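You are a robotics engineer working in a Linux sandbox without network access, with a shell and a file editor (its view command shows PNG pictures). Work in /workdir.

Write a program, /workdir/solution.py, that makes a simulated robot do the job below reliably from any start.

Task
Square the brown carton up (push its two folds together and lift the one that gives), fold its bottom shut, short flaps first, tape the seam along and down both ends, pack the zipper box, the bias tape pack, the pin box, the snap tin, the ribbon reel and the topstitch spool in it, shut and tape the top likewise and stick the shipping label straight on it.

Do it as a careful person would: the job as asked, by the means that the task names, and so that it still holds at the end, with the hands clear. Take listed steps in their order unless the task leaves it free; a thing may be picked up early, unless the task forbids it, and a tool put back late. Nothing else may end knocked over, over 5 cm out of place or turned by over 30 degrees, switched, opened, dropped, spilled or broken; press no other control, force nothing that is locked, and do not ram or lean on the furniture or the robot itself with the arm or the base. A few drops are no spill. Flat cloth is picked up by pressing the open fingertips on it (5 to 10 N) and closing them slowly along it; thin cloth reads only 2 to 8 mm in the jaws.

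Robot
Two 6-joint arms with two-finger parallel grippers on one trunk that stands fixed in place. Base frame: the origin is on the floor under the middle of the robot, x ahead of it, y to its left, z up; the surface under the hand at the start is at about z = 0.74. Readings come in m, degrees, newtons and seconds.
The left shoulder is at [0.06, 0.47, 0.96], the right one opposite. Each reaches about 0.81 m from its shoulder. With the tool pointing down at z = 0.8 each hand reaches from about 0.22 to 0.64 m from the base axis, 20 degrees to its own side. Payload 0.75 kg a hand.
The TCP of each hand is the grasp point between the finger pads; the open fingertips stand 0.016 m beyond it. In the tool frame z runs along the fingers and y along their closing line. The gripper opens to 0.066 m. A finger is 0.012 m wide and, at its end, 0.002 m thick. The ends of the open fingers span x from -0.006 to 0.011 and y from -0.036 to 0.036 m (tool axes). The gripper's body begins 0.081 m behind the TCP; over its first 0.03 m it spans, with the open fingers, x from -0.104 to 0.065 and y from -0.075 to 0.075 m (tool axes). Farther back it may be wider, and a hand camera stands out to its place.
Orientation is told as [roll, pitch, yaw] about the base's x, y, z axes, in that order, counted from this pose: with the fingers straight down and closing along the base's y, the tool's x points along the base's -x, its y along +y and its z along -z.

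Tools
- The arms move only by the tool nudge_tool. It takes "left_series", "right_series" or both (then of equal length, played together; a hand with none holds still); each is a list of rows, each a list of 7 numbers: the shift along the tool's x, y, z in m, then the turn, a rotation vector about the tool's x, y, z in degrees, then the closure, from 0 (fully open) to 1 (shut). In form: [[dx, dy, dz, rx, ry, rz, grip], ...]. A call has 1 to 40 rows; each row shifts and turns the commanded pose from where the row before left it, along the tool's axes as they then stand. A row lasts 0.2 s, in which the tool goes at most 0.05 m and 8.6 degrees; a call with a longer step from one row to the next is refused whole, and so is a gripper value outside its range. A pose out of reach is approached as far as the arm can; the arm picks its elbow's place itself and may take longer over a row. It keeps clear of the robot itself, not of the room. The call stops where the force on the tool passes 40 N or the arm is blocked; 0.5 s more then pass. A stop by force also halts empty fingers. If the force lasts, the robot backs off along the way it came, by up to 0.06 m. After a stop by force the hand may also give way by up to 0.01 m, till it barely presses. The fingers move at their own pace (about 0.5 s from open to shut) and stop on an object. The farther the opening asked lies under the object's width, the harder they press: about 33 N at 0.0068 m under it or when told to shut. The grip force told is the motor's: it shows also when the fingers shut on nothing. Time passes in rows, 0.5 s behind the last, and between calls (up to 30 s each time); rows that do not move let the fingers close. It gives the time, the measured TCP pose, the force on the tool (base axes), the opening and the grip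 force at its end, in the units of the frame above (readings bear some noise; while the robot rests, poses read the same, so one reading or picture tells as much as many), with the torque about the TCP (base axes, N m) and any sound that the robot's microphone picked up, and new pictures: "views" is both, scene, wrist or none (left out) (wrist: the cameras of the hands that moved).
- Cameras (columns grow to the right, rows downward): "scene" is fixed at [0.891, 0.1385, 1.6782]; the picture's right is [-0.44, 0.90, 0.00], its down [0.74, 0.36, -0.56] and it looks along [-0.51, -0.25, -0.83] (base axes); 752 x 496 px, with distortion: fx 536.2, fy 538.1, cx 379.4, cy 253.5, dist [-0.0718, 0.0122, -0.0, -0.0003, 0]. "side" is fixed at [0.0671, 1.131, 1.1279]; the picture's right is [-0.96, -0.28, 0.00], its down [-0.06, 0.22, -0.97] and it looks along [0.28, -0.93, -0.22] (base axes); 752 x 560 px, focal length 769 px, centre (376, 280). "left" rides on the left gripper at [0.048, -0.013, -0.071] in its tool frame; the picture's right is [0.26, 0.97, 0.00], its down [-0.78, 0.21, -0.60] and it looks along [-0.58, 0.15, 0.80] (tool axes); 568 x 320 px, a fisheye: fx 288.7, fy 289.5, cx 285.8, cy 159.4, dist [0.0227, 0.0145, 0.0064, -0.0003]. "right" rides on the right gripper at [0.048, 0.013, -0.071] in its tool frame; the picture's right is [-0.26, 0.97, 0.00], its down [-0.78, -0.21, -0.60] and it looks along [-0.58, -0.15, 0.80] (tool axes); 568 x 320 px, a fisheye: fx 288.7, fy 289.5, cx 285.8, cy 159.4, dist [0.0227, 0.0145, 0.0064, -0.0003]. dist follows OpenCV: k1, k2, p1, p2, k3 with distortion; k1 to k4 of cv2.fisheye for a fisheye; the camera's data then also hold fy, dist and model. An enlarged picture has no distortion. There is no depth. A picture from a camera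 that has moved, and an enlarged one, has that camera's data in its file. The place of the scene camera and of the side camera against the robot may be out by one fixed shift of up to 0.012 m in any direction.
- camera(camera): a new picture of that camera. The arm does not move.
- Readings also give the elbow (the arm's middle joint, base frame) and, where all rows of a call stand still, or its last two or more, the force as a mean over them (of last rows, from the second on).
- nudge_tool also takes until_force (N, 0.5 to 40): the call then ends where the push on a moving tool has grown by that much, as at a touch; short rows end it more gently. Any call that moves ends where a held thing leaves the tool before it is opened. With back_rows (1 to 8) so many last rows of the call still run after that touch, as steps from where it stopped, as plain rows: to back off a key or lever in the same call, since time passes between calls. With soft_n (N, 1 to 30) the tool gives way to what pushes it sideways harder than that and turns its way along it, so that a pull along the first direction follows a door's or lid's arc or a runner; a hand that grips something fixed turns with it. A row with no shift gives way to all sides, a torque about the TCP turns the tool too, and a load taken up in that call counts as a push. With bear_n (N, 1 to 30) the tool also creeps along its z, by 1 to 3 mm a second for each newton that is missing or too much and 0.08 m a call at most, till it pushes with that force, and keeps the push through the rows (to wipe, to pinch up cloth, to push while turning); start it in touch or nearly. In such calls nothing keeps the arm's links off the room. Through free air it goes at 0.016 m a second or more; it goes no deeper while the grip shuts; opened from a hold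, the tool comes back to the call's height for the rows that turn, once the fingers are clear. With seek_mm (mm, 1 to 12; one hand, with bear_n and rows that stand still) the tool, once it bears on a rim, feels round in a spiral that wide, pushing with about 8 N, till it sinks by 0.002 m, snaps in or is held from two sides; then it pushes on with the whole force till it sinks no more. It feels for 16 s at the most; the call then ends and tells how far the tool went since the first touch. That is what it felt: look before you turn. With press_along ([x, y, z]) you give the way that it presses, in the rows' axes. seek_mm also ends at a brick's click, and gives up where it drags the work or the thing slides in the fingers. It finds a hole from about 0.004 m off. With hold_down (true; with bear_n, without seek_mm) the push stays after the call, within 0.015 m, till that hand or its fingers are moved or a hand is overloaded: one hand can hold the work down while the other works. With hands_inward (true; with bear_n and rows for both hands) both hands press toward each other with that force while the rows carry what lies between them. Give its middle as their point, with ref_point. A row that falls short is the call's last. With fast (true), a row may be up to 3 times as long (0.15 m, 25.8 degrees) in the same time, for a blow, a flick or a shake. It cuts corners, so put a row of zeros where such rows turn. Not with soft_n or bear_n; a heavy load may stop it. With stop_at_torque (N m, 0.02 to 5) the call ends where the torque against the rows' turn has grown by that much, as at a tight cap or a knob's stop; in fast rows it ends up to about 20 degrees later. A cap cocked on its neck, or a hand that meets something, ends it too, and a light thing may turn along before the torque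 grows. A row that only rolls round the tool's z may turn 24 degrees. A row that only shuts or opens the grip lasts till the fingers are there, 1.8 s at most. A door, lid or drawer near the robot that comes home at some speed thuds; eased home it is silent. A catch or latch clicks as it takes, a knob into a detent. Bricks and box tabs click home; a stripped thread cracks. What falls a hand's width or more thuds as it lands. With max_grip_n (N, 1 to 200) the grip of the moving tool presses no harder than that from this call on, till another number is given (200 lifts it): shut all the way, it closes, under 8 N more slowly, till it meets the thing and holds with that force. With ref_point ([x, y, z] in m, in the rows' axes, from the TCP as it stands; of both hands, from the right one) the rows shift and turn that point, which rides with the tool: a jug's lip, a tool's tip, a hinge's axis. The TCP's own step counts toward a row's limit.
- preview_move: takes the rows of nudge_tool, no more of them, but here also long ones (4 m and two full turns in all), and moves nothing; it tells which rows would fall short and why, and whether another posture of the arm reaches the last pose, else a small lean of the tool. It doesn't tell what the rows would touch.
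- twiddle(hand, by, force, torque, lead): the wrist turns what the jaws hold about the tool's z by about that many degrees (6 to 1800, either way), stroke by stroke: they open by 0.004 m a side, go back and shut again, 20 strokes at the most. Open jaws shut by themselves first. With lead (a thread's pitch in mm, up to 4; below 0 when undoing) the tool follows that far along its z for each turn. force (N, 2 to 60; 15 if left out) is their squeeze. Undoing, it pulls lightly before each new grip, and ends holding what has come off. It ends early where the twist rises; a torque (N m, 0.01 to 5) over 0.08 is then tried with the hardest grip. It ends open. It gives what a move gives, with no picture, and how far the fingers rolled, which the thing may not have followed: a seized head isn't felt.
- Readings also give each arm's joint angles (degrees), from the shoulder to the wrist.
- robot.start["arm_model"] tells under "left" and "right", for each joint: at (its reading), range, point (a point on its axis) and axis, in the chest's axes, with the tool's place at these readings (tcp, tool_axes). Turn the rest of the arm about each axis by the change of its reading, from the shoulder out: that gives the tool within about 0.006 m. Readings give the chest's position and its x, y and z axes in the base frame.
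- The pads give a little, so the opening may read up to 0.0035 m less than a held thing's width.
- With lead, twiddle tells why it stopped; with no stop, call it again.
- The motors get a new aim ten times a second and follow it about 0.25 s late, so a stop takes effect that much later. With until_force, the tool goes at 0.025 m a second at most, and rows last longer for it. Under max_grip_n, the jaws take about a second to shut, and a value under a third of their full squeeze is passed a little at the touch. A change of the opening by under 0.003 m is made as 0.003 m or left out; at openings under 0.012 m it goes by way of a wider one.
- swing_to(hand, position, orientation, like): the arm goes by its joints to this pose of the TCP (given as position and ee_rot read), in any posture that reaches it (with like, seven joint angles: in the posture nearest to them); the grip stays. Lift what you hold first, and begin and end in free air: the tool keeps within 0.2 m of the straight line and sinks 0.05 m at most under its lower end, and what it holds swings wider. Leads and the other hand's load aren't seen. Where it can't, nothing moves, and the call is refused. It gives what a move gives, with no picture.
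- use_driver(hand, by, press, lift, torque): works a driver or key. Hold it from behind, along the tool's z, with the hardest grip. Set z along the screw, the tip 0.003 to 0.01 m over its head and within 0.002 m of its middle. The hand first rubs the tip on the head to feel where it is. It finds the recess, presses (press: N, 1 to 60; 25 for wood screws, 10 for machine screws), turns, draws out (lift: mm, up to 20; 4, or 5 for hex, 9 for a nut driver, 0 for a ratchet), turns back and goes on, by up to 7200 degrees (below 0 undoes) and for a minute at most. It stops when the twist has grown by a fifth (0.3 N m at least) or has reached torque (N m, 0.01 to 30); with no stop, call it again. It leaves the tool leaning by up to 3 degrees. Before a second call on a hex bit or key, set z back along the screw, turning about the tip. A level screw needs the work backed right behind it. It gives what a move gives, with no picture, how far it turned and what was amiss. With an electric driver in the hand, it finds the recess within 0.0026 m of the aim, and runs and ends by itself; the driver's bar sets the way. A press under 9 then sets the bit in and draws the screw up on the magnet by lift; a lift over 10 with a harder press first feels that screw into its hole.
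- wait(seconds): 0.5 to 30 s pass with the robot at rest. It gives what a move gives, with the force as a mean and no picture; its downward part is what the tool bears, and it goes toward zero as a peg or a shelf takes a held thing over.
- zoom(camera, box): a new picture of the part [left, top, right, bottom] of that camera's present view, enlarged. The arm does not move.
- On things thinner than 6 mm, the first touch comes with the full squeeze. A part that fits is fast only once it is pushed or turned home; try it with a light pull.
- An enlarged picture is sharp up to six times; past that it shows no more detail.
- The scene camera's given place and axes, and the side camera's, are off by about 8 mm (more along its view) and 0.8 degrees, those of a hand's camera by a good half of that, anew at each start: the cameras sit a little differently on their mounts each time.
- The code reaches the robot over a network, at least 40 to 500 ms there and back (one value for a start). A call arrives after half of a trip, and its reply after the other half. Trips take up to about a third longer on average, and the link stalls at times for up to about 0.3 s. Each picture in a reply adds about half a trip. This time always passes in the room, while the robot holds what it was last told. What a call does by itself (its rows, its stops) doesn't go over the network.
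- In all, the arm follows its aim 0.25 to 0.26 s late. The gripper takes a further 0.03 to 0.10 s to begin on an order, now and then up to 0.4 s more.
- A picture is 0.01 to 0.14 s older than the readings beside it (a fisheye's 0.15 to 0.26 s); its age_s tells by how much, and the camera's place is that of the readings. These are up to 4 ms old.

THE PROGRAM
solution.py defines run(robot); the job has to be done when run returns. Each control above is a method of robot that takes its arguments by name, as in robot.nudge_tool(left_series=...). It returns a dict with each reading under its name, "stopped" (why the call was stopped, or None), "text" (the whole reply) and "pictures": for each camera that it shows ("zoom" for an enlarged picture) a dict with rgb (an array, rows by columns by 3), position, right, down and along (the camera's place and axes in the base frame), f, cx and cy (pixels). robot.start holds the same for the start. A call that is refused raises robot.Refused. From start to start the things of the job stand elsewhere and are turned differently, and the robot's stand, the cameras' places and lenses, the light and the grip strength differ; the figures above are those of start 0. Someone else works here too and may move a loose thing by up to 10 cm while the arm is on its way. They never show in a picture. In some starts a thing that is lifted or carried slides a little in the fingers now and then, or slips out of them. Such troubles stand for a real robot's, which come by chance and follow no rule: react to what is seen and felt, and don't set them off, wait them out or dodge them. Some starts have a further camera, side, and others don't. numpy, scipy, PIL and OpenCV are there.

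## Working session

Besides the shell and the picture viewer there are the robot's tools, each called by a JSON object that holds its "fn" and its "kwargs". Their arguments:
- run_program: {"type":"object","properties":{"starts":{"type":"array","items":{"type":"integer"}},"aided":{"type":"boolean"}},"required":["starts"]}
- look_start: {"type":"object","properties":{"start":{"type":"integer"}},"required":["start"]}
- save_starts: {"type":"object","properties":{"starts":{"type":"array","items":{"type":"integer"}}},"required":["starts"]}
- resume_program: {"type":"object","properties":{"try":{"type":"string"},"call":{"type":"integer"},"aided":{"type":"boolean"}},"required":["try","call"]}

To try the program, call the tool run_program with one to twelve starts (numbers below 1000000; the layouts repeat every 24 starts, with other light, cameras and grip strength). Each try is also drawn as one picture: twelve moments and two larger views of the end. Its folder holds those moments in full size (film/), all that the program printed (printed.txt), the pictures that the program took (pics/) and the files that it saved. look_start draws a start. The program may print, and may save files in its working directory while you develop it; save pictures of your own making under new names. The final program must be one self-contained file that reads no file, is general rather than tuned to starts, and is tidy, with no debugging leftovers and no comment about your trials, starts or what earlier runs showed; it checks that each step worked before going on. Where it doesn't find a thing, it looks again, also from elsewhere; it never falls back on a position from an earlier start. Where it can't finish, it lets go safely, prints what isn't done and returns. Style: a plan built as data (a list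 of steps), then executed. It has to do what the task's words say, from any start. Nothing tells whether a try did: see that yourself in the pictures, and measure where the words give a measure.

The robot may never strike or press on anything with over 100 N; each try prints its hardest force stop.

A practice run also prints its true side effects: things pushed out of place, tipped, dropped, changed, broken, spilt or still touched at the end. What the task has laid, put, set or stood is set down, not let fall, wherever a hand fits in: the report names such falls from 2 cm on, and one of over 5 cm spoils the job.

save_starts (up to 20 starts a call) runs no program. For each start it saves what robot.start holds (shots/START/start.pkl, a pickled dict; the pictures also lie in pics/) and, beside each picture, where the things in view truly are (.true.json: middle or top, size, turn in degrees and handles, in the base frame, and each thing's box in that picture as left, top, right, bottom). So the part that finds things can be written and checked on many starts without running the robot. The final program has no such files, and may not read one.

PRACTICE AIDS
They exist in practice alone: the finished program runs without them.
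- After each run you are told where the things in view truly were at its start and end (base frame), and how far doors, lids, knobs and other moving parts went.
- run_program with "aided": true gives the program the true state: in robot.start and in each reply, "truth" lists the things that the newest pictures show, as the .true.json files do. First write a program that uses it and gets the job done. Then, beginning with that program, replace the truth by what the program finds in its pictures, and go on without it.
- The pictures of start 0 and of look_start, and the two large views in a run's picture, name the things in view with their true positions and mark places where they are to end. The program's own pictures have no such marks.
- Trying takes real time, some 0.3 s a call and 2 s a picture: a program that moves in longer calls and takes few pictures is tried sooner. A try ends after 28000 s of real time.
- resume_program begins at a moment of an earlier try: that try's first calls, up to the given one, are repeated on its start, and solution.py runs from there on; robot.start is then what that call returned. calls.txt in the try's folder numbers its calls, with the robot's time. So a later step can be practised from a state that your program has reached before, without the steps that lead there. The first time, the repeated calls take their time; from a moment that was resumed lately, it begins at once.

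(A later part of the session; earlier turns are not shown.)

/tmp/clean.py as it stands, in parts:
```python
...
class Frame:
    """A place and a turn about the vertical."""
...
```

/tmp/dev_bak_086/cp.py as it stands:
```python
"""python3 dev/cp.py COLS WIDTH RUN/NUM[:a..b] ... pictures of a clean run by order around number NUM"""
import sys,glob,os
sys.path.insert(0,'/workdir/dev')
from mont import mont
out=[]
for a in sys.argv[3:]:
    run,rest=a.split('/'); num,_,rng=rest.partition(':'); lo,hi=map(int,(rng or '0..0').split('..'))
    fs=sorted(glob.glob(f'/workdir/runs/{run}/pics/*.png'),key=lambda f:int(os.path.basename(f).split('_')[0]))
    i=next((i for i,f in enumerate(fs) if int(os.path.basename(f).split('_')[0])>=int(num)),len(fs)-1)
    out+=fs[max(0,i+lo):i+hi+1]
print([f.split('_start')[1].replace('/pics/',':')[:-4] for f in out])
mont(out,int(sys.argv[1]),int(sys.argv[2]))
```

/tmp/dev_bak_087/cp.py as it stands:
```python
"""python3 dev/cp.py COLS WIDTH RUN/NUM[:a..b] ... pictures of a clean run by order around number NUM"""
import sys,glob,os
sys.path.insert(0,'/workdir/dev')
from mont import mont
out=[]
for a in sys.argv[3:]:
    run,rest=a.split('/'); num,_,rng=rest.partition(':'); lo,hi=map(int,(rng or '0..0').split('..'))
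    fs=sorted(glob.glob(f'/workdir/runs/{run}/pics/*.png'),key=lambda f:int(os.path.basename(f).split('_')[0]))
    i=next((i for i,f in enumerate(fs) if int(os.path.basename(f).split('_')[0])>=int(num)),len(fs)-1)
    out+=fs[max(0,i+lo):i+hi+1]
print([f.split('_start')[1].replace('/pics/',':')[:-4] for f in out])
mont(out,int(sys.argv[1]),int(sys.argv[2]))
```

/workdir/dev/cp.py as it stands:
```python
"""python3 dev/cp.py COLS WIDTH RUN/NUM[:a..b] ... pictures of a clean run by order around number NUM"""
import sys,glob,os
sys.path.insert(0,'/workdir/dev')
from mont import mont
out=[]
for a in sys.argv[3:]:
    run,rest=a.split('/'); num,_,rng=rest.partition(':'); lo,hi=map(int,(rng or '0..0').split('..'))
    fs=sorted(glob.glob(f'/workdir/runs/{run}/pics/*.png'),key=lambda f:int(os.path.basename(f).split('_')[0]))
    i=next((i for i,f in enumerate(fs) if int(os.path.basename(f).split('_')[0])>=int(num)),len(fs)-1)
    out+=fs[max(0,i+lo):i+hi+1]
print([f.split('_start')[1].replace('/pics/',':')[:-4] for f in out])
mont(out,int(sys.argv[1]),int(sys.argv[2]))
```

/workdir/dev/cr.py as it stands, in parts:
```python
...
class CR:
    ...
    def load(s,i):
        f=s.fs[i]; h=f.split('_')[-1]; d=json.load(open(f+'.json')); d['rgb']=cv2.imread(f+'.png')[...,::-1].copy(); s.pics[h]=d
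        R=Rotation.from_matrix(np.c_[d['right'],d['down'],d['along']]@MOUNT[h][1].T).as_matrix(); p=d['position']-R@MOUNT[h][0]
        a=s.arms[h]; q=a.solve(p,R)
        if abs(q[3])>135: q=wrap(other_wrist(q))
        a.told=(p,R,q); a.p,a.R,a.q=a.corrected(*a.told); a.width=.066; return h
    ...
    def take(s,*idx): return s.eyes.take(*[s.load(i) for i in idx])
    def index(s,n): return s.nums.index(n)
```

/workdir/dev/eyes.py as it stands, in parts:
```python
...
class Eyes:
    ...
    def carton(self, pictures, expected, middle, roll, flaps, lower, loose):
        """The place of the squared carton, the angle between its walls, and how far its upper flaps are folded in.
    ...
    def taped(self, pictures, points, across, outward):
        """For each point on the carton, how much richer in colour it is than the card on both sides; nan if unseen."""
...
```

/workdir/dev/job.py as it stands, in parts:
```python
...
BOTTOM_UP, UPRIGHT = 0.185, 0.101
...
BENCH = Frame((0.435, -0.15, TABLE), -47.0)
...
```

{"fn": "run_program", "kwargs": {"starts": [42,43,44,45,46,47]}}

```text
start 42: the program ran to its end; ended at 1601 s after 719 calls; force stops 0; side effects: none; picture: runs/088_start42/film.png
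truly, at the start (base frame, m): brown carton middle [0.427, -0.105, 0.742], turned -90.0 degrees; zipper box middle [0.421, 0.31, 0.754], turned -174.0 degrees; brown carton inside top [0.382, -0.105, 0.828], turned -90.0 degrees; bias tape pack middle [0.307, 0.311, 0.751], turned -2.0 degrees; pin box middle [0.297, 0.142, 0.752], turned -152.0 degrees; snap tin middle [0.405, 0.148, 0.755], turned -163.0 degrees; ribbon reel middle [0.505, 0.058, 0.754], turned -40.0 degrees; topstitch spool middle [0.537, 0.184, 0.768], turned 59.0 degrees; shipping label middle [0.622, 0.16, 0.815], turned -90.0 degrees; brown carton left bottom flap middle [0.337, -0.07, 0.749], turned to 0.0 degrees (shut 90.0, open 0.0); brown carton front bottom flap middle [0.333, -0.105, 0.742], turned to 0.0 degrees (shut 90.0, open 0.0); brown carton left wall middle [0.427, -0.07, 0.749], turned to 2.0 degrees (shut 90.0, open 0.0); brown carton back bottom flap middle [0.333, -0.275, 0.752], turned to 0.0 degrees (shut 90.0, open 0.0); brown carton back wall middle [0.427, -0.275, 0.752], turned to 178.0 degrees (shut 90.0, open 0.0); label feeder middle [0.648, 0.16, 0.777], turned -90.0 degrees; brown carton left top flap middle [0.517, -0.07, 0.749], turned to 0.0 degrees (shut 90.0, open 0.0)
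truly, at the end (base frame, m): brown carton middle [0.53, -0.084, 0.792], turned -47.0 degrees; zipper box middle [0.447, -0.164, 0.78], turned -134.0 degrees; brown carton inside top [0.467, -0.143, 0.748], turned -47.0 degrees; bias tape pack middle [0.432, -0.147, 0.757], turned 44.0 degrees; pin box middle [0.468, -0.206, 0.759], turned -134.0 degrees; snap tin middle [0.516, -0.161, 0.762], turned -84.0 degrees; ribbon reel middle [0.49, -0.101, 0.76], turned 82.0 degrees; topstitch spool middle [0.505, -0.107, 0.8], turned 105.0 degrees; shipping label middle [0.494, -0.119, 0.845], turned -137.0 degrees; brown carton left top flap middle [0.416, -0.087, 0.838], turned to 91.7 degrees (shut 90.0, open 0.0); brown carton back top flap middle [0.439, -0.178, 0.843], turned to 90.2 degrees (shut 90.0, open 0.0); brown carton front top flap middle [0.499, -0.114, 0.843], turned to 90.3 degrees (shut 90.0, open 0.0); brown carton left wall middle [0.386, -0.057, 0.792], turned to 87.8 degrees (shut 90.0, open 0.0); brown carton back wall middle [0.408, -0.207, 0.792], turned to 92.2 degrees (shut 90.0, open 0.0); brown carton right top flap middle [0.521, -0.204, 0.839], turned to 90.0 degrees (shut 90.0, open 0.0); brown carton left bottom flap middle [0.416, -0.087, 0.745], turned to 89.7 degrees (shut 90.0, open 0.0)
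truly, parts that move: brown carton left bottom flap turns from 90 (shut) to 0 (open) degrees: 0 at the start, -18.5 to 161.2 on the way, 89.7 at the end; brown carton front bottom flap turns from 90 (shut) to 0 (open) degrees: 0 at the start, -1.7 to 90.4 on the way, 90 at the end; brown carton left wall turns from 90 (shut) to 0 (open) degrees: 2 at the start, 2 to 135 on the way, 87.8 at the end; brown carton back bottom flap turns from 90 (shut) to 0 (open) degrees: 0 at the start, -1.5 to 90.4 on the way, 90 at the end; brown carton back wall turns from 90 (shut) to 0 (open) degrees: 178 at the start, 45 to 178 on the way, 92.2 at the end; brown carton left top flap turns from 90 (shut) to 0 (open) degrees: 0 at the start, 0 to 161.7 on the way, 91.7 at the end; brown carton back top flap turns from 90 (shut) to 0 (open) degrees: 0 at the start, -94.8 to 90.3 on the way, 90.2 at the end; brown carton front top flap turns from 90 (shut) to 0 (open) degrees: 0 at the start, -93.4 to 90.3 on the way, 90.3 at the end
Setback in "survey": not found: bias tape pack
The carton is packed, taped and labelled.

start 43: the program ran to its end; ended at 1446 s after 688 calls; force stops 0; side effects: none; picture: runs/088_start43/film.png
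truly, at the start (base frame, m): brown carton middle [0.408, -0.072, 0.742], turned -69.0 degrees; zipper box middle [0.305, 0.404, 0.754], turned -11.0 degrees; brown carton inside top [0.366, -0.089, 0.828], turned -69.0 degrees; bias tape pack middle [0.434, 0.21, 0.751], turned -93.0 degrees; pin box middle [0.321, 0.181, 0.752], turned -90.0 degrees; snap tin middle [0.305, 0.307, 0.755], turned -58.0 degrees; ribbon reel middle [0.657, 0.342, 0.754], turned -162.0 degrees; topstitch spool middle [0.431, 0.35, 0.768], turned 148.0 degrees; shipping label middle [0.677, 0.189, 0.815], turned -91.0 degrees; brown carton left wall middle [0.395, -0.04, 0.749], turned to 2.0 degrees (shut 90.0, open 0.0); brown carton left bottom flap middle [0.311, -0.073, 0.749], turned to 0.0 degrees (shut 90.0, open 0.0); brown carton front bottom flap middle [0.32, -0.107, 0.742], turned to 0.0 degrees (shut 90.0, open 0.0); brown carton left top flap middle [0.478, -0.007, 0.749], turned to 0.0 degrees (shut 90.0, open 0.0); brown carton front top flap middle [0.495, -0.038, 0.742], turned to 0.0 degrees (shut 90.0, open 0.0); brown carton back wall middle [0.47, -0.23, 0.752], turned to 178.0 degrees (shut 90.0, open 0.0); brown carton back bottom flap middle [0.383, -0.265, 0.752], turned to 0.0 degrees (shut 90.0, open 0.0)
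truly, at the end (base frame, m): brown carton middle [0.513, -0.08, 0.792], turned -46.0 degrees; zipper box middle [0.415, -0.154, 0.781], turned 50.0 degrees; brown carton inside top [0.451, -0.14, 0.748], turned -46.0 degrees; bias tape pack middle [0.412, -0.147, 0.757], turned -136.0 degrees; pin box middle [0.441, -0.194, 0.758], turned 49.0 degrees; snap tin middle [0.487, -0.141, 0.761], turned 22.0 degrees; ribbon reel middle [0.471, -0.087, 0.76], turned -101.0 degrees; topstitch spool middle [0.487, -0.097, 0.8], turned -147.0 degrees; shipping label middle [0.479, -0.121, 0.845], turned -136.0 degrees; brown carton left top flap middle [0.4, -0.085, 0.839], turned to 90.8 degrees (shut 90.0, open 0.0); brown carton back top flap middle [0.424, -0.175, 0.843], turned to 90.2 degrees (shut 90.0, open 0.0); brown carton front top flap middle [0.482, -0.11, 0.843], turned to 90.3 degrees (shut 90.0, open 0.0); brown carton left wall middle [0.368, -0.055, 0.792], turned to 87.8 degrees (shut 90.0, open 0.0); brown carton back wall middle [0.393, -0.205, 0.792], turned to 92.2 degrees (shut 90.0, open 0.0); brown carton right top flap middle [0.506, -0.2, 0.839], turned to 90.3 degrees (shut 90.0, open 0.0); brown carton left bottom flap middle [0.4, -0.085, 0.745], turned to 89.7 degrees (shut 90.0, open 0.0)
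truly, parts that move: brown carton left wall turns from 90 (shut) to 0 (open) degrees: 2 at the start, 2 to 92 on the way, 87.8 at the end; brown carton left bottom flap turns from 90 (shut) to 0 (open) degrees: 0 at the start, -15 to 160.5 on the way, 89.7 at the end; brown carton front bottom flap turns from 90 (shut) to 0 (open) degrees: 0 at the start, -2.7 to 90.3 on the way, 90 at the end; brown carton left top flap turns from 90 (shut) to 0 (open) degrees: 0 at the start, 0 to 159.8 on the way, 90.8 at the end; brown carton front top flap turns from 90 (shut) to 0 (open) degrees: 0 at the start, -93.6 to 90.3 on the way, 90.3 at the end; brown carton back wall turns from 90 (shut) to 0 (open) degrees: 178 at the start, 45 to 178 on the way, 92.2 at the end; brown carton back bottom flap turns from 90 (shut) to 0 (open) degrees: 0 at the start, -1.5 to 90.3 on the way, 90 at the end; brown carton back top flap turns from 90 (shut) to 0 (open) degrees: 0 at the start, -93.9 to 90.3 on the way, 90.2 at the end
Setback in "pack bias tape pack": the bias tape pack is out of reach
The carton is packed, taped and labelled.

start 44: the program ran to its end; ended at 1657 s after 801 calls; force stops 0; side effects: none; picture: runs/088_start44/film.png
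truly, at the start (base frame, m): brown carton middle [0.432, -0.118, 0.742], turned -82.0 degrees; zipper box middle [0.307, 0.26, 0.754], turned 80.0 degrees; brown carton inside top [0.388, -0.125, 0.828], turned -82.0 degrees; bias tape pack middle [0.627, 0.292, 0.751], turned -32.0 degrees; pin box middle [0.388, 0.079, 0.752], turned -75.0 degrees; snap tin middle [0.298, 0.08, 0.755], turned 29.0 degrees; ribbon reel middle [0.414, 0.239, 0.754], turned -37.0 degrees; topstitch spool middle [0.51, 0.091, 0.768], turned -63.0 degrees; shipping label middle [0.622, 0.145, 0.815], turned -81.0 degrees; brown carton left bottom flap middle [0.338, -0.097, 0.749], turned to 0.0 degrees (shut 90.0, open 0.0); brown carton front bottom flap middle [0.34, -0.132, 0.742], turned to 0.0 degrees (shut 90.0, open 0.0); brown carton left wall middle [0.427, -0.084, 0.749], turned to 2.0 degrees (shut 90.0, open 0.0); brown carton back bottom flap middle [0.364, -0.3, 0.752], turned to 0.0 degrees (shut 90.0, open 0.0); brown carton back wall middle [0.457, -0.286, 0.752], turned to 178.0 degrees (shut 90.0, open 0.0); brown carton left top flap middle [0.516, -0.071, 0.749], turned to 0.0 degrees (shut 90.0, open 0.0); brown carton front top flap middle [0.525, -0.105, 0.742], turned to 0.0 degrees (shut 90.0, open 0.0)
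truly, at the end (base frame, m): brown carton middle [0.526, -0.073, 0.792], turned -47.0 degrees; zipper box middle [0.44, -0.153, 0.78], turned -133.0 degrees; brown carton inside top [0.462, -0.133, 0.748], turned -47.0 degrees; bias tape pack middle [0.421, -0.143, 0.757], turned 47.0 degrees; pin box middle [0.462, -0.194, 0.759], turned 47.0 degrees; snap tin middle [0.509, -0.149, 0.762], turned 129.0 degrees; ribbon reel middle [0.486, -0.084, 0.76], turned 41.0 degrees; topstitch spool middle [0.501, -0.092, 0.8], turned -24.0 degrees; shipping label middle [0.495, -0.11, 0.845], turned -137.0 degrees; brown carton left top flap middle [0.412, -0.077, 0.839], turned to 90.4 degrees (shut 90.0, open 0.0); brown carton back top flap middle [0.435, -0.167, 0.843], turned to 90.2 degrees (shut 90.0, open 0.0); brown carton front top flap middle [0.494, -0.103, 0.843], turned to 90.3 degrees (shut 90.0, open 0.0); brown carton left wall middle [0.381, -0.047, 0.792], turned to 87.8 degrees (shut 90.0, open 0.0); brown carton right top flap middle [0.518, -0.193, 0.839], turned to 90.0 degrees (shut 90.0, open 0.0); brown carton back wall middle [0.404, -0.197, 0.792], turned to 92.2 degrees (shut 90.0, open 0.0); brown carton left bottom flap middle [0.412, -0.077, 0.745], turned to 89.7 degrees (shut 90.0, open 0.0)
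truly, parts that move: brown carton left bottom flap turns from 90 (shut) to 0 (open) degrees: 0 at the start, -17.7 to 161.8 on the way, 89.7 at the end; brown carton front bottom flap turns from 90 (shut) to 0 (open) degrees: 0 at the start, -7 to 90.3 on the way, 90 at the end; brown carton left wall turns from 90 (shut) to 0 (open) degrees: 2 at the start, 2 to 126.9 on the way, 87.8 at the end; brown carton back bottom flap turns from 90 (shut) to 0 (open) degrees: 0 at the start, -1.5 to 90.3 on the way, 90 at the end; brown carton back wall turns from 90 (shut) to 0 (open) degrees: 178 at the start, 45 to 178 on the way, 92.2 at the end; brown carton left top flap turns from 90 (shut) to 0 (open) degrees: 0 at the start, 0 to 160.7 on the way, 90.4 at the end; brown carton front top flap turns from 90 (shut) to 0 (open) degrees: 0 at the start, -94.4 to 90.3 on the way, 90.3 at the end; brown carton back top flap turns from 90 (shut) to 0 (open) degrees: 0 at the start, -93.9 to 90.3 on the way, 90.2 at the end
Setback in "brace feet": the jaws missed a flap
Setback in "brace feet": the jaws missed a flap
The carton is packed, taped and labelled.

start 45: the program ran to its end; ended at 1402 s after 671 calls; force stops 0; side effects: none; picture: runs/088_start45/film.png
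truly, at the start (base frame, m): brown carton middle [0.477, -0.055, 0.742], turned -90.0 degrees; zipper box middle [0.325, 0.337, 0.754], turned 86.0 degrees; brown carton inside top [0.432, -0.055, 0.828], turned -90.0 degrees; bias tape pack middle [0.455, 0.203, 0.751], turned 66.0 degrees; pin box middle [0.362, 0.16, 0.752], turned -86.0 degrees; snap tin middle [0.448, 0.365, 0.755], turned -150.0 degrees; ribbon reel middle [0.657, 0.104, 0.754], turned -109.0 degrees; topstitch spool middle [0.587, 0.327, 0.768], turned 152.0 degrees; shipping label middle [0.672, 0.21, 0.815], turned -90.0 degrees; brown carton left bottom flap middle [0.387, -0.02, 0.749], turned to 0.0 degrees (shut 90.0, open 0.0); brown carton front bottom flap middle [0.383, -0.055, 0.742], turned to 0.0 degrees (shut 90.0, open 0.0); brown carton left wall middle [0.477, -0.02, 0.749], turned to 2.0 degrees (shut 90.0, open 0.0); brown carton back bottom flap middle [0.383, -0.225, 0.752], turned to 0.0 degrees (shut 90.0, open 0.0); brown carton back wall middle [0.477, -0.225, 0.752], turned to 178.0 degrees (shut 90.0, open 0.0); brown carton left top flap middle [0.567, -0.02, 0.749], turned to 0.0 degrees (shut 90.0, open 0.0); brown carton front top flap middle [0.571, -0.055, 0.742], turned to 0.0 degrees (shut 90.0, open 0.0)
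truly, at the end (base frame, m): brown carton middle [0.519, -0.082, 0.792], turned -48.0 degrees; zipper box middle [0.421, -0.152, 0.781], turned -134.0 degrees; brown carton inside top [0.454, -0.14, 0.748], turned -48.0 degrees; bias tape pack middle [0.418, -0.144, 0.757], turned -134.0 degrees; pin box middle [0.447, -0.191, 0.758], turned 46.0 degrees; snap tin middle [0.494, -0.145, 0.761], turned -96.0 degrees; ribbon reel middle [0.485, -0.089, 0.76], turned -68.0 degrees; topstitch spool middle [0.496, -0.095, 0.801], turned -142.0 degrees; shipping label middle [0.487, -0.118, 0.845], turned -137.0 degrees; brown carton left top flap middle [0.405, -0.083, 0.839], turned to 90.2 degrees (shut 90.0, open 0.0); brown carton back top flap middle [0.426, -0.174, 0.843], turned to 90.2 degrees (shut 90.0, open 0.0); brown carton front top flap middle [0.487, -0.111, 0.843], turned to 90.3 degrees (shut 90.0, open 0.0); brown carton left wall middle [0.375, -0.052, 0.792], turned to 88.0 degrees (shut 90.0, open 0.0); brown carton back wall middle [0.394, -0.203, 0.792], turned to 92.0 degrees (shut 90.0, open 0.0); brown carton right top flap middle [0.508, -0.202, 0.839], turned to 90.0 degrees (shut 90.0, open 0.0); brown carton left bottom flap middle [0.405, -0.083, 0.745], turned to 89.7 degrees (shut 90.0, open 0.0)
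truly, parts that move: brown carton left bottom flap turns from 90 (shut) to 0 (open) degrees: 0 at the start, -18.7 to 163.3 on the way, 89.7 at the end; brown carton front bottom flap turns from 90 (shut) to 0 (open) degrees: 0 at the start, -2.6 to 90.3 on the way, 90 at the end; brown carton left wall turns from 90 (shut) to 0 (open) degrees: 2 at the start, 2 to 135 on the way, 88 at the end; brown carton back bottom flap turns from 90 (shut) to 0 (open) degrees: 0 at the start, -1.5 to 90.3 on the way, 90 at the end; brown carton back wall turns from 90 (shut) to 0 (open) degrees: 178 at the start, 45 to 178 on the way, 92 at the end; brown carton left top flap turns from 90 (shut) to 0 (open) degrees: 0 at the start, 0 to 158.3 on the way, 90.2 at the end; brown carton front top flap turns from 90 (shut) to 0 (open) degrees: 0 at the start, -94.2 to 90.3 on the way, 90.3 at the end; brown carton back top flap turns from 90 (shut) to 0 (open) degrees: 0 at the start, -93.4 to 90.3 on the way, 90.2 at the end
Setback in "clear table": stopped in row 4 (left hand): the arm was blocked (hand on something outside); the commanded pose is now the measured one
The carton is packed, taped and labelled.

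start 46: the program ran to its end; ended at 1373 s after 664 calls; force stops 0; side effects: none; picture: runs/088_start46/film.png
truly, at the start (base frame, m): brown carton middle [0.477, -0.055, 0.742], turned -90.0 degrees; zipper box middle [0.339, 0.335, 0.754], turned -136.0 degrees; brown carton inside top [0.432, -0.055, 0.828], turned -90.0 degrees; bias tape pack middle [0.434, 0.335, 0.751], turned 88.0 degrees; pin box middle [0.526, 0.256, 0.752], turned 158.0 degrees; snap tin middle [0.529, 0.345, 0.755], turned 26.0 degrees; ribbon reel middle [0.318, 0.205, 0.754], turned 48.0 degrees; topstitch spool middle [0.429, 0.147, 0.768], turned -132.0 degrees; shipping label middle [0.672, 0.21, 0.815], turned -90.0 degrees; brown carton left bottom flap middle [0.387, -0.02, 0.749], turned to 0.0 degrees (shut 90.0, open 0.0); brown carton front bottom flap middle [0.383, -0.055, 0.742], turned to 0.0 degrees (shut 90.0, open 0.0); brown carton back bottom flap middle [0.383, -0.225, 0.752], turned to 0.0 degrees (shut 90.0, open 0.0); brown carton left wall middle [0.477, -0.02, 0.749], turned to 2.0 degrees (shut 90.0, open 0.0); brown carton back wall middle [0.477, -0.225, 0.752], turned to 178.0 degrees (shut 90.0, open 0.0); brown carton left top flap middle [0.567, -0.02, 0.749], turned to 0.0 degrees (shut 90.0, open 0.0); label feeder middle [0.698, 0.21, 0.777], turned -90.0 degrees
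truly, at the end (base frame, m): brown carton middle [0.521, -0.072, 0.792], turned -45.0 degrees; zipper box middle [0.429, -0.146, 0.781], turned -126.0 degrees; brown carton inside top [0.46, -0.134, 0.748], turned -45.0 degrees; bias tape pack middle [0.423, -0.141, 0.757], turned -134.0 degrees; pin box middle [0.457, -0.187, 0.758], turned -130.0 degrees; snap tin middle [0.498, -0.132, 0.761], turned 90.0 degrees; ribbon reel middle [0.48, -0.079, 0.76], turned -168.0 degrees; topstitch spool middle [0.498, -0.087, 0.8], turned -50.0 degrees; shipping label middle [0.49, -0.111, 0.845], turned -134.0 degrees; brown carton left top flap middle [0.407, -0.08, 0.839], turned to 90.1 degrees (shut 90.0, open 0.0); brown carton back top flap middle [0.433, -0.169, 0.843], turned to 90.2 degrees (shut 90.0, open 0.0); brown carton front top flap middle [0.491, -0.103, 0.843], turned to 90.3 degrees (shut 90.0, open 0.0); brown carton left wall middle [0.375, -0.05, 0.792], turned to 88.0 degrees (shut 90.0, open 0.0); brown carton back wall middle [0.403, -0.2, 0.792], turned to 92.0 degrees (shut 90.0, open 0.0); brown carton right top flap middle [0.517, -0.193, 0.839], turned to 90.0 degrees (shut 90.0, open 0.0); brown carton left bottom flap middle [0.407, -0.08, 0.745], turned to 89.7 degrees (shut 90.0, open 0.0)
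truly, parts that move: brown carton left bottom flap turns from 90 (shut) to 0 (open) degrees: 0 at the start, -18.1 to 160 on the way, 89.7 at the end; brown carton front bottom flap turns from 90 (shut) to 0 (open) degrees: 0 at the start, -1.4 to 90.5 on the way, 90 at the end; brown carton back bottom flap turns from 90 (shut) to 0 (open) degrees: 0 at the start, -1.5 to 90.4 on the way, 90 at the end; brown carton left wall turns from 90 (shut) to 0 (open) degrees: 2 at the start, 2 to 135 on the way, 88 at the end; brown carton back wall turns from 90 (shut) to 0 (open) degrees: 178 at the start, 45 to 178 on the way, 92 at the end; brown carton left top flap turns from 90 (shut) to 0 (open) degrees: 0 at the start, 0 to 158 on the way, 90.1 at the end; brown carton back top flap turns from 90 (shut) to 0 (open) degrees: 0 at the start, -93.7 to 90.3 on the way, 90.2 at the end; brown carton front top flap turns from 90 (shut) to 0 (open) degrees: 0 at the start, -92.5 to 90.3 on the way, 90.3 at the end
The carton is packed, taped and labelled.

start 47: the program ran to its end; ended at 1510 s after 666 calls; force stops 0; side effects: none; picture: runs/088_start47/film.png
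truly, at the start (base frame, m): brown carton middle [0.477, -0.055, 0.742], turned -90.0 degrees; zipper box middle [0.337, 0.163, 0.754], turned -59.0 degrees; brown carton inside top [0.432, -0.055, 0.828], turned -90.0 degrees; bias tape pack middle [0.474, 0.132, 0.751], turned 71.0 degrees; pin box middle [0.558, 0.334, 0.752], turned 9.0 degrees; snap tin middle [0.445, 0.342, 0.755], turned 91.0 degrees; ribbon reel middle [0.467, 0.267, 0.754], turned 104.0 degrees; topstitch spool middle [0.377, 0.316, 0.768], turned 40.0 degrees; shipping label middle [0.672, 0.21, 0.815], turned -90.0 degrees; brown carton front bottom flap middle [0.383, -0.055, 0.742], turned to 0.0 degrees (shut 90.0, open 0.0); brown carton left bottom flap middle [0.387, -0.02, 0.749], turned to 0.0 degrees (shut 90.0, open 0.0); brown carton back bottom flap middle [0.383, -0.225, 0.752], turned to 0.0 degrees (shut 90.0, open 0.0); brown carton left wall middle [0.477, -0.02, 0.749], turned to 2.0 degrees (shut 90.0, open 0.0); brown carton right bottom flap middle [0.387, -0.26, 0.745], turned to -0.0 degrees (shut 90.0, open 0.0); brown carton back wall middle [0.477, -0.225, 0.752], turned to 178.0 degrees (shut 90.0, open 0.0); brown carton right wall middle [0.477, -0.26, 0.745], turned to 2.0 degrees (shut 90.0, open 0.0)
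truly, at the end (base frame, m): brown carton middle [0.527, -0.084, 0.792], turned -44.0 degrees; zipper box middle [0.438, -0.164, 0.785], turned 59.0 degrees; brown carton inside top [0.467, -0.147, 0.748], turned -44.0 degrees; bias tape pack middle [0.427, -0.157, 0.757], turned -132.0 degrees; pin box middle [0.458, -0.198, 0.758], turned 47.0 degrees; snap tin middle [0.503, -0.152, 0.761], turned -158.0 degrees; ribbon reel middle [0.489, -0.098, 0.76], turned 164.0 degrees; topstitch spool middle [0.504, -0.103, 0.801], turned 114.0 degrees; shipping label middle [0.497, -0.121, 0.845], turned -134.0 degrees; brown carton left top flap middle [0.412, -0.093, 0.839], turned to 90.0 degrees (shut 90.0, open 0.0); brown carton back top flap middle [0.44, -0.181, 0.843], turned to 90.2 degrees (shut 90.0, open 0.0); brown carton front top flap middle [0.497, -0.115, 0.843], turned to 90.3 degrees (shut 90.0, open 0.0); brown carton left wall middle [0.381, -0.064, 0.792], turned to 88.7 degrees (shut 90.0, open 0.0); brown carton back wall middle [0.41, -0.212, 0.792], turned to 91.3 degrees (shut 90.0, open 0.0); brown carton right top flap middle [0.525, -0.203, 0.839], turned to 90.0 degrees (shut 90.0, open 0.0); brown carton left bottom flap middle [0.412, -0.093, 0.745], turned to 89.7 degrees (shut 90.0, open 0.0)
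truly, parts that move: brown carton front bottom flap turns from 90 (shut) to 0 (open) degrees: 0 at the start, -1.7 to 90.3 on the way, 90 at the end; brown carton left bottom flap turns from 90 (shut) to 0 (open) degrees: 0 at the start, -18.3 to 158.6 on the way, 89.7 at the end; brown carton back bottom flap turns from 90 (shut) to 0 (open) degrees: 0 at the start, -1.5 to 90.3 on the way, 90 at the end; brown carton left wall turns from 90 (shut) to 0 (open) degrees: 2 at the start, 2 to 96.2 on the way, 88.7 at the end; brown carton right bottom flap turns from 90 (shut) to 0 (open) degrees: -0 at the start, -1.8 to 163.1 on the way, 89.7 at the end; brown carton back wall turns from 90 (shut) to 0 (open) degrees: 178 at the start, 45 to 178 on the way, 91.3 at the end; brown carton right wall turns from 90 (shut) to 0 (open) degrees: 2 at the start, 2 to 135 on the way, 88.7 at the end; brown carton back top flap turns from 90 (shut) to 0 (open) degrees: 0 at the start, -93.1 to 90.3 on the way, 90.2 at the end
The carton is packed, taped and labelled.
```

```bash
cd /workdir/dev; export OMP_NUM_THREADS=1 OPENBLAS_NUM_THREADS=1; cat > t_end.py <<'E'
"""python3 t_end.py RUN START...: end views and tape measurements of clean runs"""
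from cr import *
import multiprocessing as mp
run=sys.argv[1]; ks=sys.argv[2:]
Zs=(.004,.012,.02,.028,.036,.044,.052,.06)
def job(k):
    r=CR(f'{run}_start{k}'); e=r.eyes; out=[]
    ns=[n for n,f in zip(r.nums,r.fs) if f.endswith('right') and (d:=json.load(open(f+'.json')))['along'][1]>.4 and d['along'][0]<.25]
    for n in ns:
        rim=BOTTOM_UP if n<.68*r.nums[-1] else UPRIGHT
        i=r.index(n); P=r.take(i-3,i-2)
        try: c=e.carton(P,Frame(BENCH(.02,0,0),-44),Z*(rim-.0495),0,[90]*4,90*(rim==UPRIGHT),())[0]
        except Setback: out.append(f'{k}:{n} no fit'); continue
        P+=r.take(i-1,i); ac=c.R@Y
        top=e.taped(P,np.array([c(x,0,rim+.004) for x in np.linspace(-.108,.108,12)]),ac,Z)
        legs=[e.taped(P,np.array([c(end*.124,0,rim-z) for z in Zs]),ac,c.R@X*end) for end in (1,-1)]
        out.append(f'{k}:{n} {"bottom" if rim==BOTTOM_UP else "top   "} seam {np.nanmin(top):.2f} far {legs[0]} near {legs[1]}')
    return '\n'.join(out)
with mp.Pool(2) as p: print('\n'.join(p.map(job,ks)))
T=[cv2.resize(cv2.imread(f'/workdir/runs/{run}_start{k}/film.png')[600:],(960,300),interpolation=cv2.INTER_AREA) for k in ks]
T+=[T[0]*0]*(len(T)%2)
cv2.imwrite('/tmp/e.png',np.vstack([np.hstack(T[i:i+2]) for i in range(0,len(T),2)]))
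E
timeout 200 python3 t_end.py 088 42 43 44 45 46 47; python3 cp.py 4 400 088_start42/9999:-1..0 088_start43/9999:-1..0 088_start44/9999:-1..0 088_start45/9999:-1..0 088_start46/9999:-1..0 088_start47/9999:-1..0
```

```text
42:358 bottom seam 0.90 far [ 0.15  0.16  0.18  0.19  0.17  0.14 -0.01  0.  ] near [0.99 0.93 0.87 0.88 0.88 0.85 0.84 0.28]
42:755 top    seam 0.90 far [0.35 0.33 0.31 0.29 0.35 0.35 0.33 0.33] near [0.71 0.66 0.65 0.62 0.61 0.58 0.55 0.53]
43:333 bottom seam 0.89 far [0.3  0.3  0.26 0.29 0.28 0.27 0.25 0.01] near [0.91 0.8  0.77 0.74 0.75 0.65 0.66 0.3 ]
43:722 top    seam 0.88 far [0.26 0.27 0.26 0.24 0.23 0.3  0.28 0.28] near [0.64 0.5  0.45 0.44 0.4  0.39 0.36 0.34]
44:445 bottom seam 0.97 far [0.37 0.35 0.33 0.35 0.31 0.32 0.35 0.04] near [0.98 0.82 0.84 0.78 0.6  0.01 0.   0.01]
44:838 top    seam 0.92 far [0.32 0.32 0.3  0.3  0.27 0.31 0.32 0.29] near [0.51 0.44 0.44 0.41 0.39 0.37 0.36 0.36]
45:336 bottom seam 0.89 far [0.2  0.18 0.18 0.17 0.15 0.16 0.07 0.02] near [1.06 1.05 1.05 1.04 1.04 1.04 1.03 0.33]
45:707 top    seam 0.90 far [0.31 0.28 0.26 0.27 0.26 0.27 0.31 0.3 ] near [0.94 0.81 0.77 0.72 0.67 0.62 0.54 0.49]
46:329 bottom seam 0.88 far [0.41 0.27 0.28 0.25 0.26 0.25 0.23 0.16] near [1.03 0.91 0.91 0.91 0.89 0.89 0.84 0.27]
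46:697 top    seam 0.90 far [0.38 0.25 0.23 0.22 0.25 0.22 0.29 0.24] near [0.69 0.63 0.64 0.56 0.49 0.45 0.39 0.36]
47:322 bottom seam 0.92 far [0.23 0.22 0.23 0.21 0.21 0.18 0.17 0.02] near [0.87 0.98 0.93 0.87 0.86 0.72 0.9  0.34]
47:702 top    seam 0.91 far [0.26 0.25 0.24 0.22 0.23 0.25 0.24 0.22] near [0.47 0.43 0.38 0.39 0.29 0.28 0.24 0.29]
['42:778_left', '42:779_right', '43:746_left', '43:747_right', '44:863_left', '44:864_right', '45:731_left', '45:732_right', '46:720_left', '46:721_right', '47:725_left', '47:726_right']
```

View /tmp/m.png

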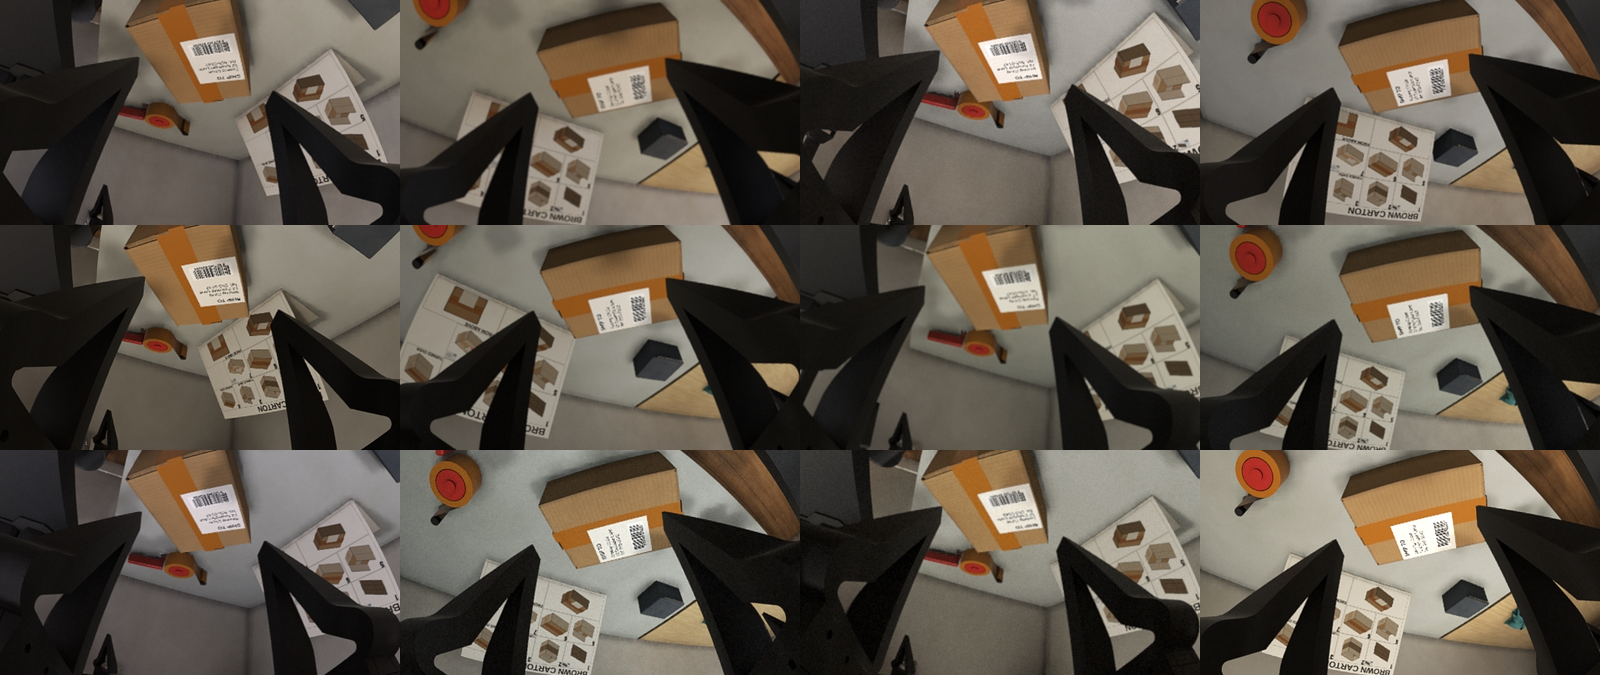

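View /workdir/runs/088_start45/film.png

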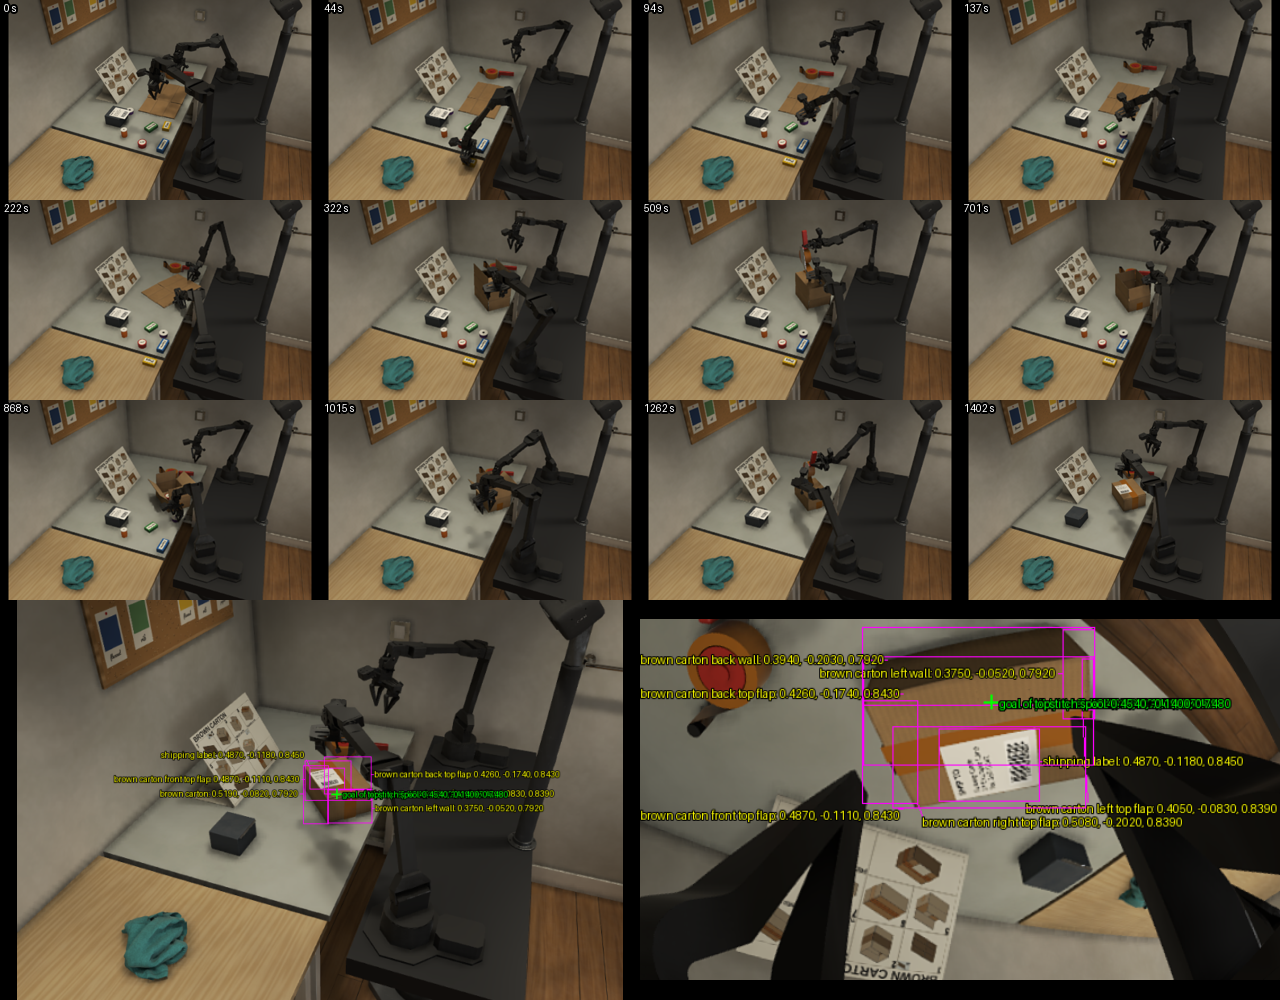

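```bash
cd /workdir/dev; sed -n 168,362p job.py
```

```text
    # ------------------------------------------------------------ items

    @staticmethod
    def grasp_height(name):
        height = SIZES[name][2]
        return min(height, 0.85 * height + 0.003)

    def best_grasp(self, side, name):
        """The heading, lean, sideways lean and opening that reach an item with the most room; None if none does."""
        arm, item, (length, width, _) = self.rig.arms[side], self.items[name], SIZES[name]
        place = item(0, 0, self.grasp_height(name))
        bearing = arm.bearing(place)
        turns = range(-80, 81, 10) if length == width else [wrap(item.yaw - bearing, 180)]
        options = sorted((0.15 * lean + 0.4 * abs(roll) + 0.02 * abs(turn) + 300 * (0.022 - spare), turn, lean, roll, spare)
                         for turn in turns for lean in range(0, 46, 5) for roll in (0, 5, -5, 10, -10)
                         for spare in (0.022, 0.013))
        best, best_score = None, -np.inf
        for cost, turn, lean, roll, spare in options:
            if 12 - cost < best_score:
                break
            R = attitude(bearing + turn, lean) @ rot(X * roll)
            if arm.slack(place, R) < 0.004 or arm.slack(place + Z * 0.12 - R[:, 2] * 0.02, R) < 0:
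                continue
            hand = place + hand_points(min(OPENING, width + spare)) @ R.T
            points = np.vstack([hand, hand + Z * 0.035 - R[:, 2] * 0.01])
            room = min([0.012, self.feeder_clearance(points)] +
                       [other.clearance(SIZES[key], points) for key, other in self.items.items() if key != name])
            score = 1000 * (room + 2 * min(room, 0)) - cost
            if score > best_score:
                best, best_score = (bearing + turn, lean, roll, width + spare), score
        return best

    def holds(self, side, width):
        return -0.008 < self.rig.arms[side].width - width < 0.006

    def grasp_for(self, side, name, lean):
        """How to take an item: with a lean given, as it lies on the hand-over spot."""
        item, (length, width, _) = self.items[name], SIZES[name]
        turn = (length != width) * wrap(item.yaw - HAND_OVER.yaw, 180)
        if lean is None and (grasp := self.best_grasp(side, name)):
            return grasp
        if lean is not None and item.gap(HAND_OVER) < 0.025 and abs(turn) < 20:
            return HAND_OVER.yaw + turn, lean, 0, OPENING
        raise Setback(f'the {name} is out of reach')

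    def still_there(self, side, name, within):
        """Looks at an item from where the hand is; tells whether it lies where it was before, or None if it is unseen."""
        before, seen = self.items[name], self.eyes.thing(self.eyes.take(side), name, self.items[name])
        self.items[name] = seen or before
        return seen and bool(seen.gap(before) < within)

    def try_pick(self, side, name, lean, offset):
        """Looks at an item from close by and grips it. Returns the tool's axes against the item's, or None."""
        def gripping(lift=0.0):
            item = self.items[name]
            frame = Frame(item.origin, heading + (length != width) * wrap(item.yaw - heading, 180))
            R = frame.R @ held
            return frame(offset, 0, self.grasp_height(name) + lift) - R[:, 2] * 0.25 * min(lift, 0.08), R

        arm, (length, width, _) = self.rig.arms[side], SIZES[name]
        heading, tilt, _, _ = self.grasp_for(side, name, lean)
        self.view(**{side: (self.items[name](0, 0, SIZES[name][2]), heading, 64 - tilt / 2, 0.21)})
        if (seen := self.still_there(side, name, 0.025)) is None and not self.find(name):
            raise Setback(f'the {name} is nowhere to be seen')
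        if not seen:
            return None
        heading, tilt, roll, opening = self.grasp_for(side, name, lean)
        held = attitude(0, tilt) @ rot(X * roll)
        self.rig.move(**{side: [gripping(0.07), gripping(0.032)]}, speed=0.15, rest=1)
        if self.still_there(side, name, 0.012) is not False:
            self.rig.move(**{side: [(*gripping(0.028), closure(opening)), gripping()]}, speed=0.08)
            self.rig.move(**{side: (None, None, 1)}, rest=4, free=(), max_grip_n=ITEM_GRIP)
            self.eyes.note(f'shut {arm.width:.4f}')
            for lift, speed in ((0.02, 0.06), (0.1, 0.15)):
                if self.holds(side, width):
                    self.rig.move(**{side: gripping(lift)}, speed=speed, free=())
            if self.holds(side, width):
                return held
            self.eyes.note(f'missed {arm.width:.4f}')
            self.rig.move(**{side: (None, None, closure(opening))}, rest=2, free=())
        self.rig.move(**{side: (vec(*arm.goal[0][:2], TABLE + 0.13),)})
        return None

    def pick(self, side, name, lean=None, offset=0.0):
        """Takes an item from the table; with a lean given, from the hand-over spot."""
        for _ in range(6):
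            held = self.try_pick(side, name, lean, offset)
            if held is not None:
                return held
        raise Setback(f'the {name} could not be picked up')

    def put(self, side, way_in, R):
        """Sets a held item down at the end of a way, and leaves by it. Tells whether it was still held."""
        arm, way = self.rig.arms[side], [(place, R) for place in way_in]
        self.rig.move(**{side: way[:-2]}, speed=0.15)
        if arm.width > 0.012:
            self.rig.move(**{side: [way[-2], (way_in[-1] - Z * 0.002, R)]}, speed=0.06, free=(), until_force=28)
        held = arm.width > 0.012
        self.eyes.note(f'put {arm.width:.4f} lag {(arm.p - arm.goal[0])[2]:.4f}')
        self.rig.move(**{side: (None, None, closure(arm.width + 0.009) if held else 1)}, rest=3, free=())
        self.rig.move(**{side: [(way_in[-1] + Z * 0.03, R)] + way[-3::-1]}, speed=0.12)
        return held

    def shift(self, side, name, spot):
        """Moves an item to another spot of the table."""
        held, arm = self.pick(side, name), self.rig.arms[side]
        length, width, _ = SIZES[name]
        place = spot(0, 0, self.grasp_height(name))
        heading = arm.bearing(place) if length == width and held[0, 2] > sind(18) else spot.yaw
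        R = rot(Z * heading) @ held
        self.rig.swing(**{side: (place + Z * 0.11, R)})
        if not self.put(side, [place + Z * 0.11, place + Z * 0.035, place + Z * 0.01, place], R):
            self.find(name)
            raise Setback(f'the {name} slipped from the fingers')
        self.items[name] = Frame(spot.origin, heading)

    def in_the_way(self, name):
        item, (length, width, _) = self.items[name], SIZES[name]
        extent = (length * abs(sind(item.yaw)) + width * abs(cosd(item.yaw)) if length != width else width) / 2
        return item.origin[1] - extent < (0.18 if item.origin[0] < 0.4 else 0.14)

    def draw_near(self, side, top, grip, distance):
        """Presses the fingertips on the top of something far off and draws it toward the shoulder. Returns that shift."""
        arm = self.rig.arms[side]
        inward = rot(Z * arm.bearing(top)) @ -X
        for nearer, lean in itertools.product(np.arange(0, 0.03, 0.002), range(15, 58, 3)):
            point, R = top + inward * nearer, attitude(arm.bearing(top), lean)
            if arm.reaches(*at(point, R, TIP)[:2]):
                break
        self.rig.swing(**{side: at(point + Z * 0.08 + inward * 0.04, R, TIP, grip)})
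        height = self.touch(side, lambda z: at(point + Z * z, R, TIP), TIP, 0.008, point[2])
        self.eyes.peek(f'touched {height:.3f} lean {lean} at {point.round(3)}', side)
        self.rig.move(**{side: [at(point + Z * (height - 0.018) + inward * way, R, TIP) for way in (0, distance)]},
                      speed=0.04, free=())
        self.eyes.peek('drawn', side)
        self.rig.move(**{side: at(point + Z * 0.08 + inward * distance, R, TIP)}, speed=0.1)
        return inward * distance

    def fetch(self, name):
        """Draws an item that neither hand can grip toward the nearer arm."""
        side = min(SIDES, key=lambda key: np.linalg.norm(self.items[name].origin - self.rig.arms[key].shoulder))
        for _ in range(2):
            top = self.items[name](0, 0, SIZES[name][2])
            self.view(**{side: (top, self.rig.arms[side].bearing(top), 42, 0.24)})
            self.still_there(side, name, 0)
        item = self.items[name]
        self.items[name] = Frame(item.origin + self.draw_near(side, item(0, 0, SIZES[name][2]), 1, 0.06), item.yaw)

    def bring(self, name, spot):
        """The left hand takes an item to a spot; the right one passes on what the left cannot reach."""
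        if not any(self.best_grasp(side, name) for side in SIDES):
            self.rig.move(left=LEFT_ASIDE, right=RIGHT_ASIDE)
            self.fetch(name)
        if self.best_grasp('left', name) is None:
            self.rig.move(left=LEFT_ASIDE)
            self.shift('right', name, HAND_OVER)
        self.rig.move(right=RIGHT_ASIDE)
        self.shift('left', name, spot)

    def spare_spot(self):
        """The bare spot that has most room around it, up to a hand's width; of those, the nearest."""
        def merit(spot):
            room = min(np.linalg.norm(item.origin - spot) for item in self.items.values())
            return min(room, self.feeder_clearance(spot[None] + Z * 0.03), 0.13) - 0.1 * spot[1] - 0.05 * spot[0]

        if not self.spare_spots:
            raise Setback('there is no room to set things aside')
        return Frame(max(self.spare_spots, key=merit), 0)

    def clear_table(self):
        """Sets aside the items that lie where the carton is worked on."""
        while names := list(filter(self.in_the_way, self.items)):
            name = min(names, key=lambda key: (self.best_grasp('left', key) is None, HAND_OVER.gap(self.items[key])))
            self.bring(name, self.spare_spot())

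    def pack(self, name):
        slot, lean, offset, slide = SLOTS[name]
        self.bring(name, HAND_OVER)
        self.rig.move(left=LEFT_ASIDE)
        height = self.grasp_height(name)
        over = (HAND_OVER.origin + vec(-0.015, -0.03, 0.225 + height), attitude(HAND_OVER.yaw, max(lean, 20)))
        self.rig.move(right=over)
        self.pick('right', name, max(lean, 13), offset)
        self.rig.move(right=over, free=())
        x, y, z = slot + vec(0, offset, height)
        way_in = [(0, y, 0.225 + height), (0, y + slide, z + 0.06), (x, y + slide, z + 0.04),
                  (x, y + slide, z + 0.004), (x, y, z)]
        self.put('right', [self.carton(*point) for point in way_in], attitude(self.carton.yaw + 90, lean))
        self.view(right=(self.carton(0, 0, 0.04), HAND_OVER.yaw, 68, 0.3))
        pictures = self.see_carton(['right'], ())
        inside = self.eyes.thing(pictures, name, Frame(self.carton(*slot), self.carton.yaw + 90))
        if not (inside and inside.gap(self.carton) < 0.1) and self.find(name):
            raise Setback(f'the {name} is not in the carton')
        del self.items[name]
```

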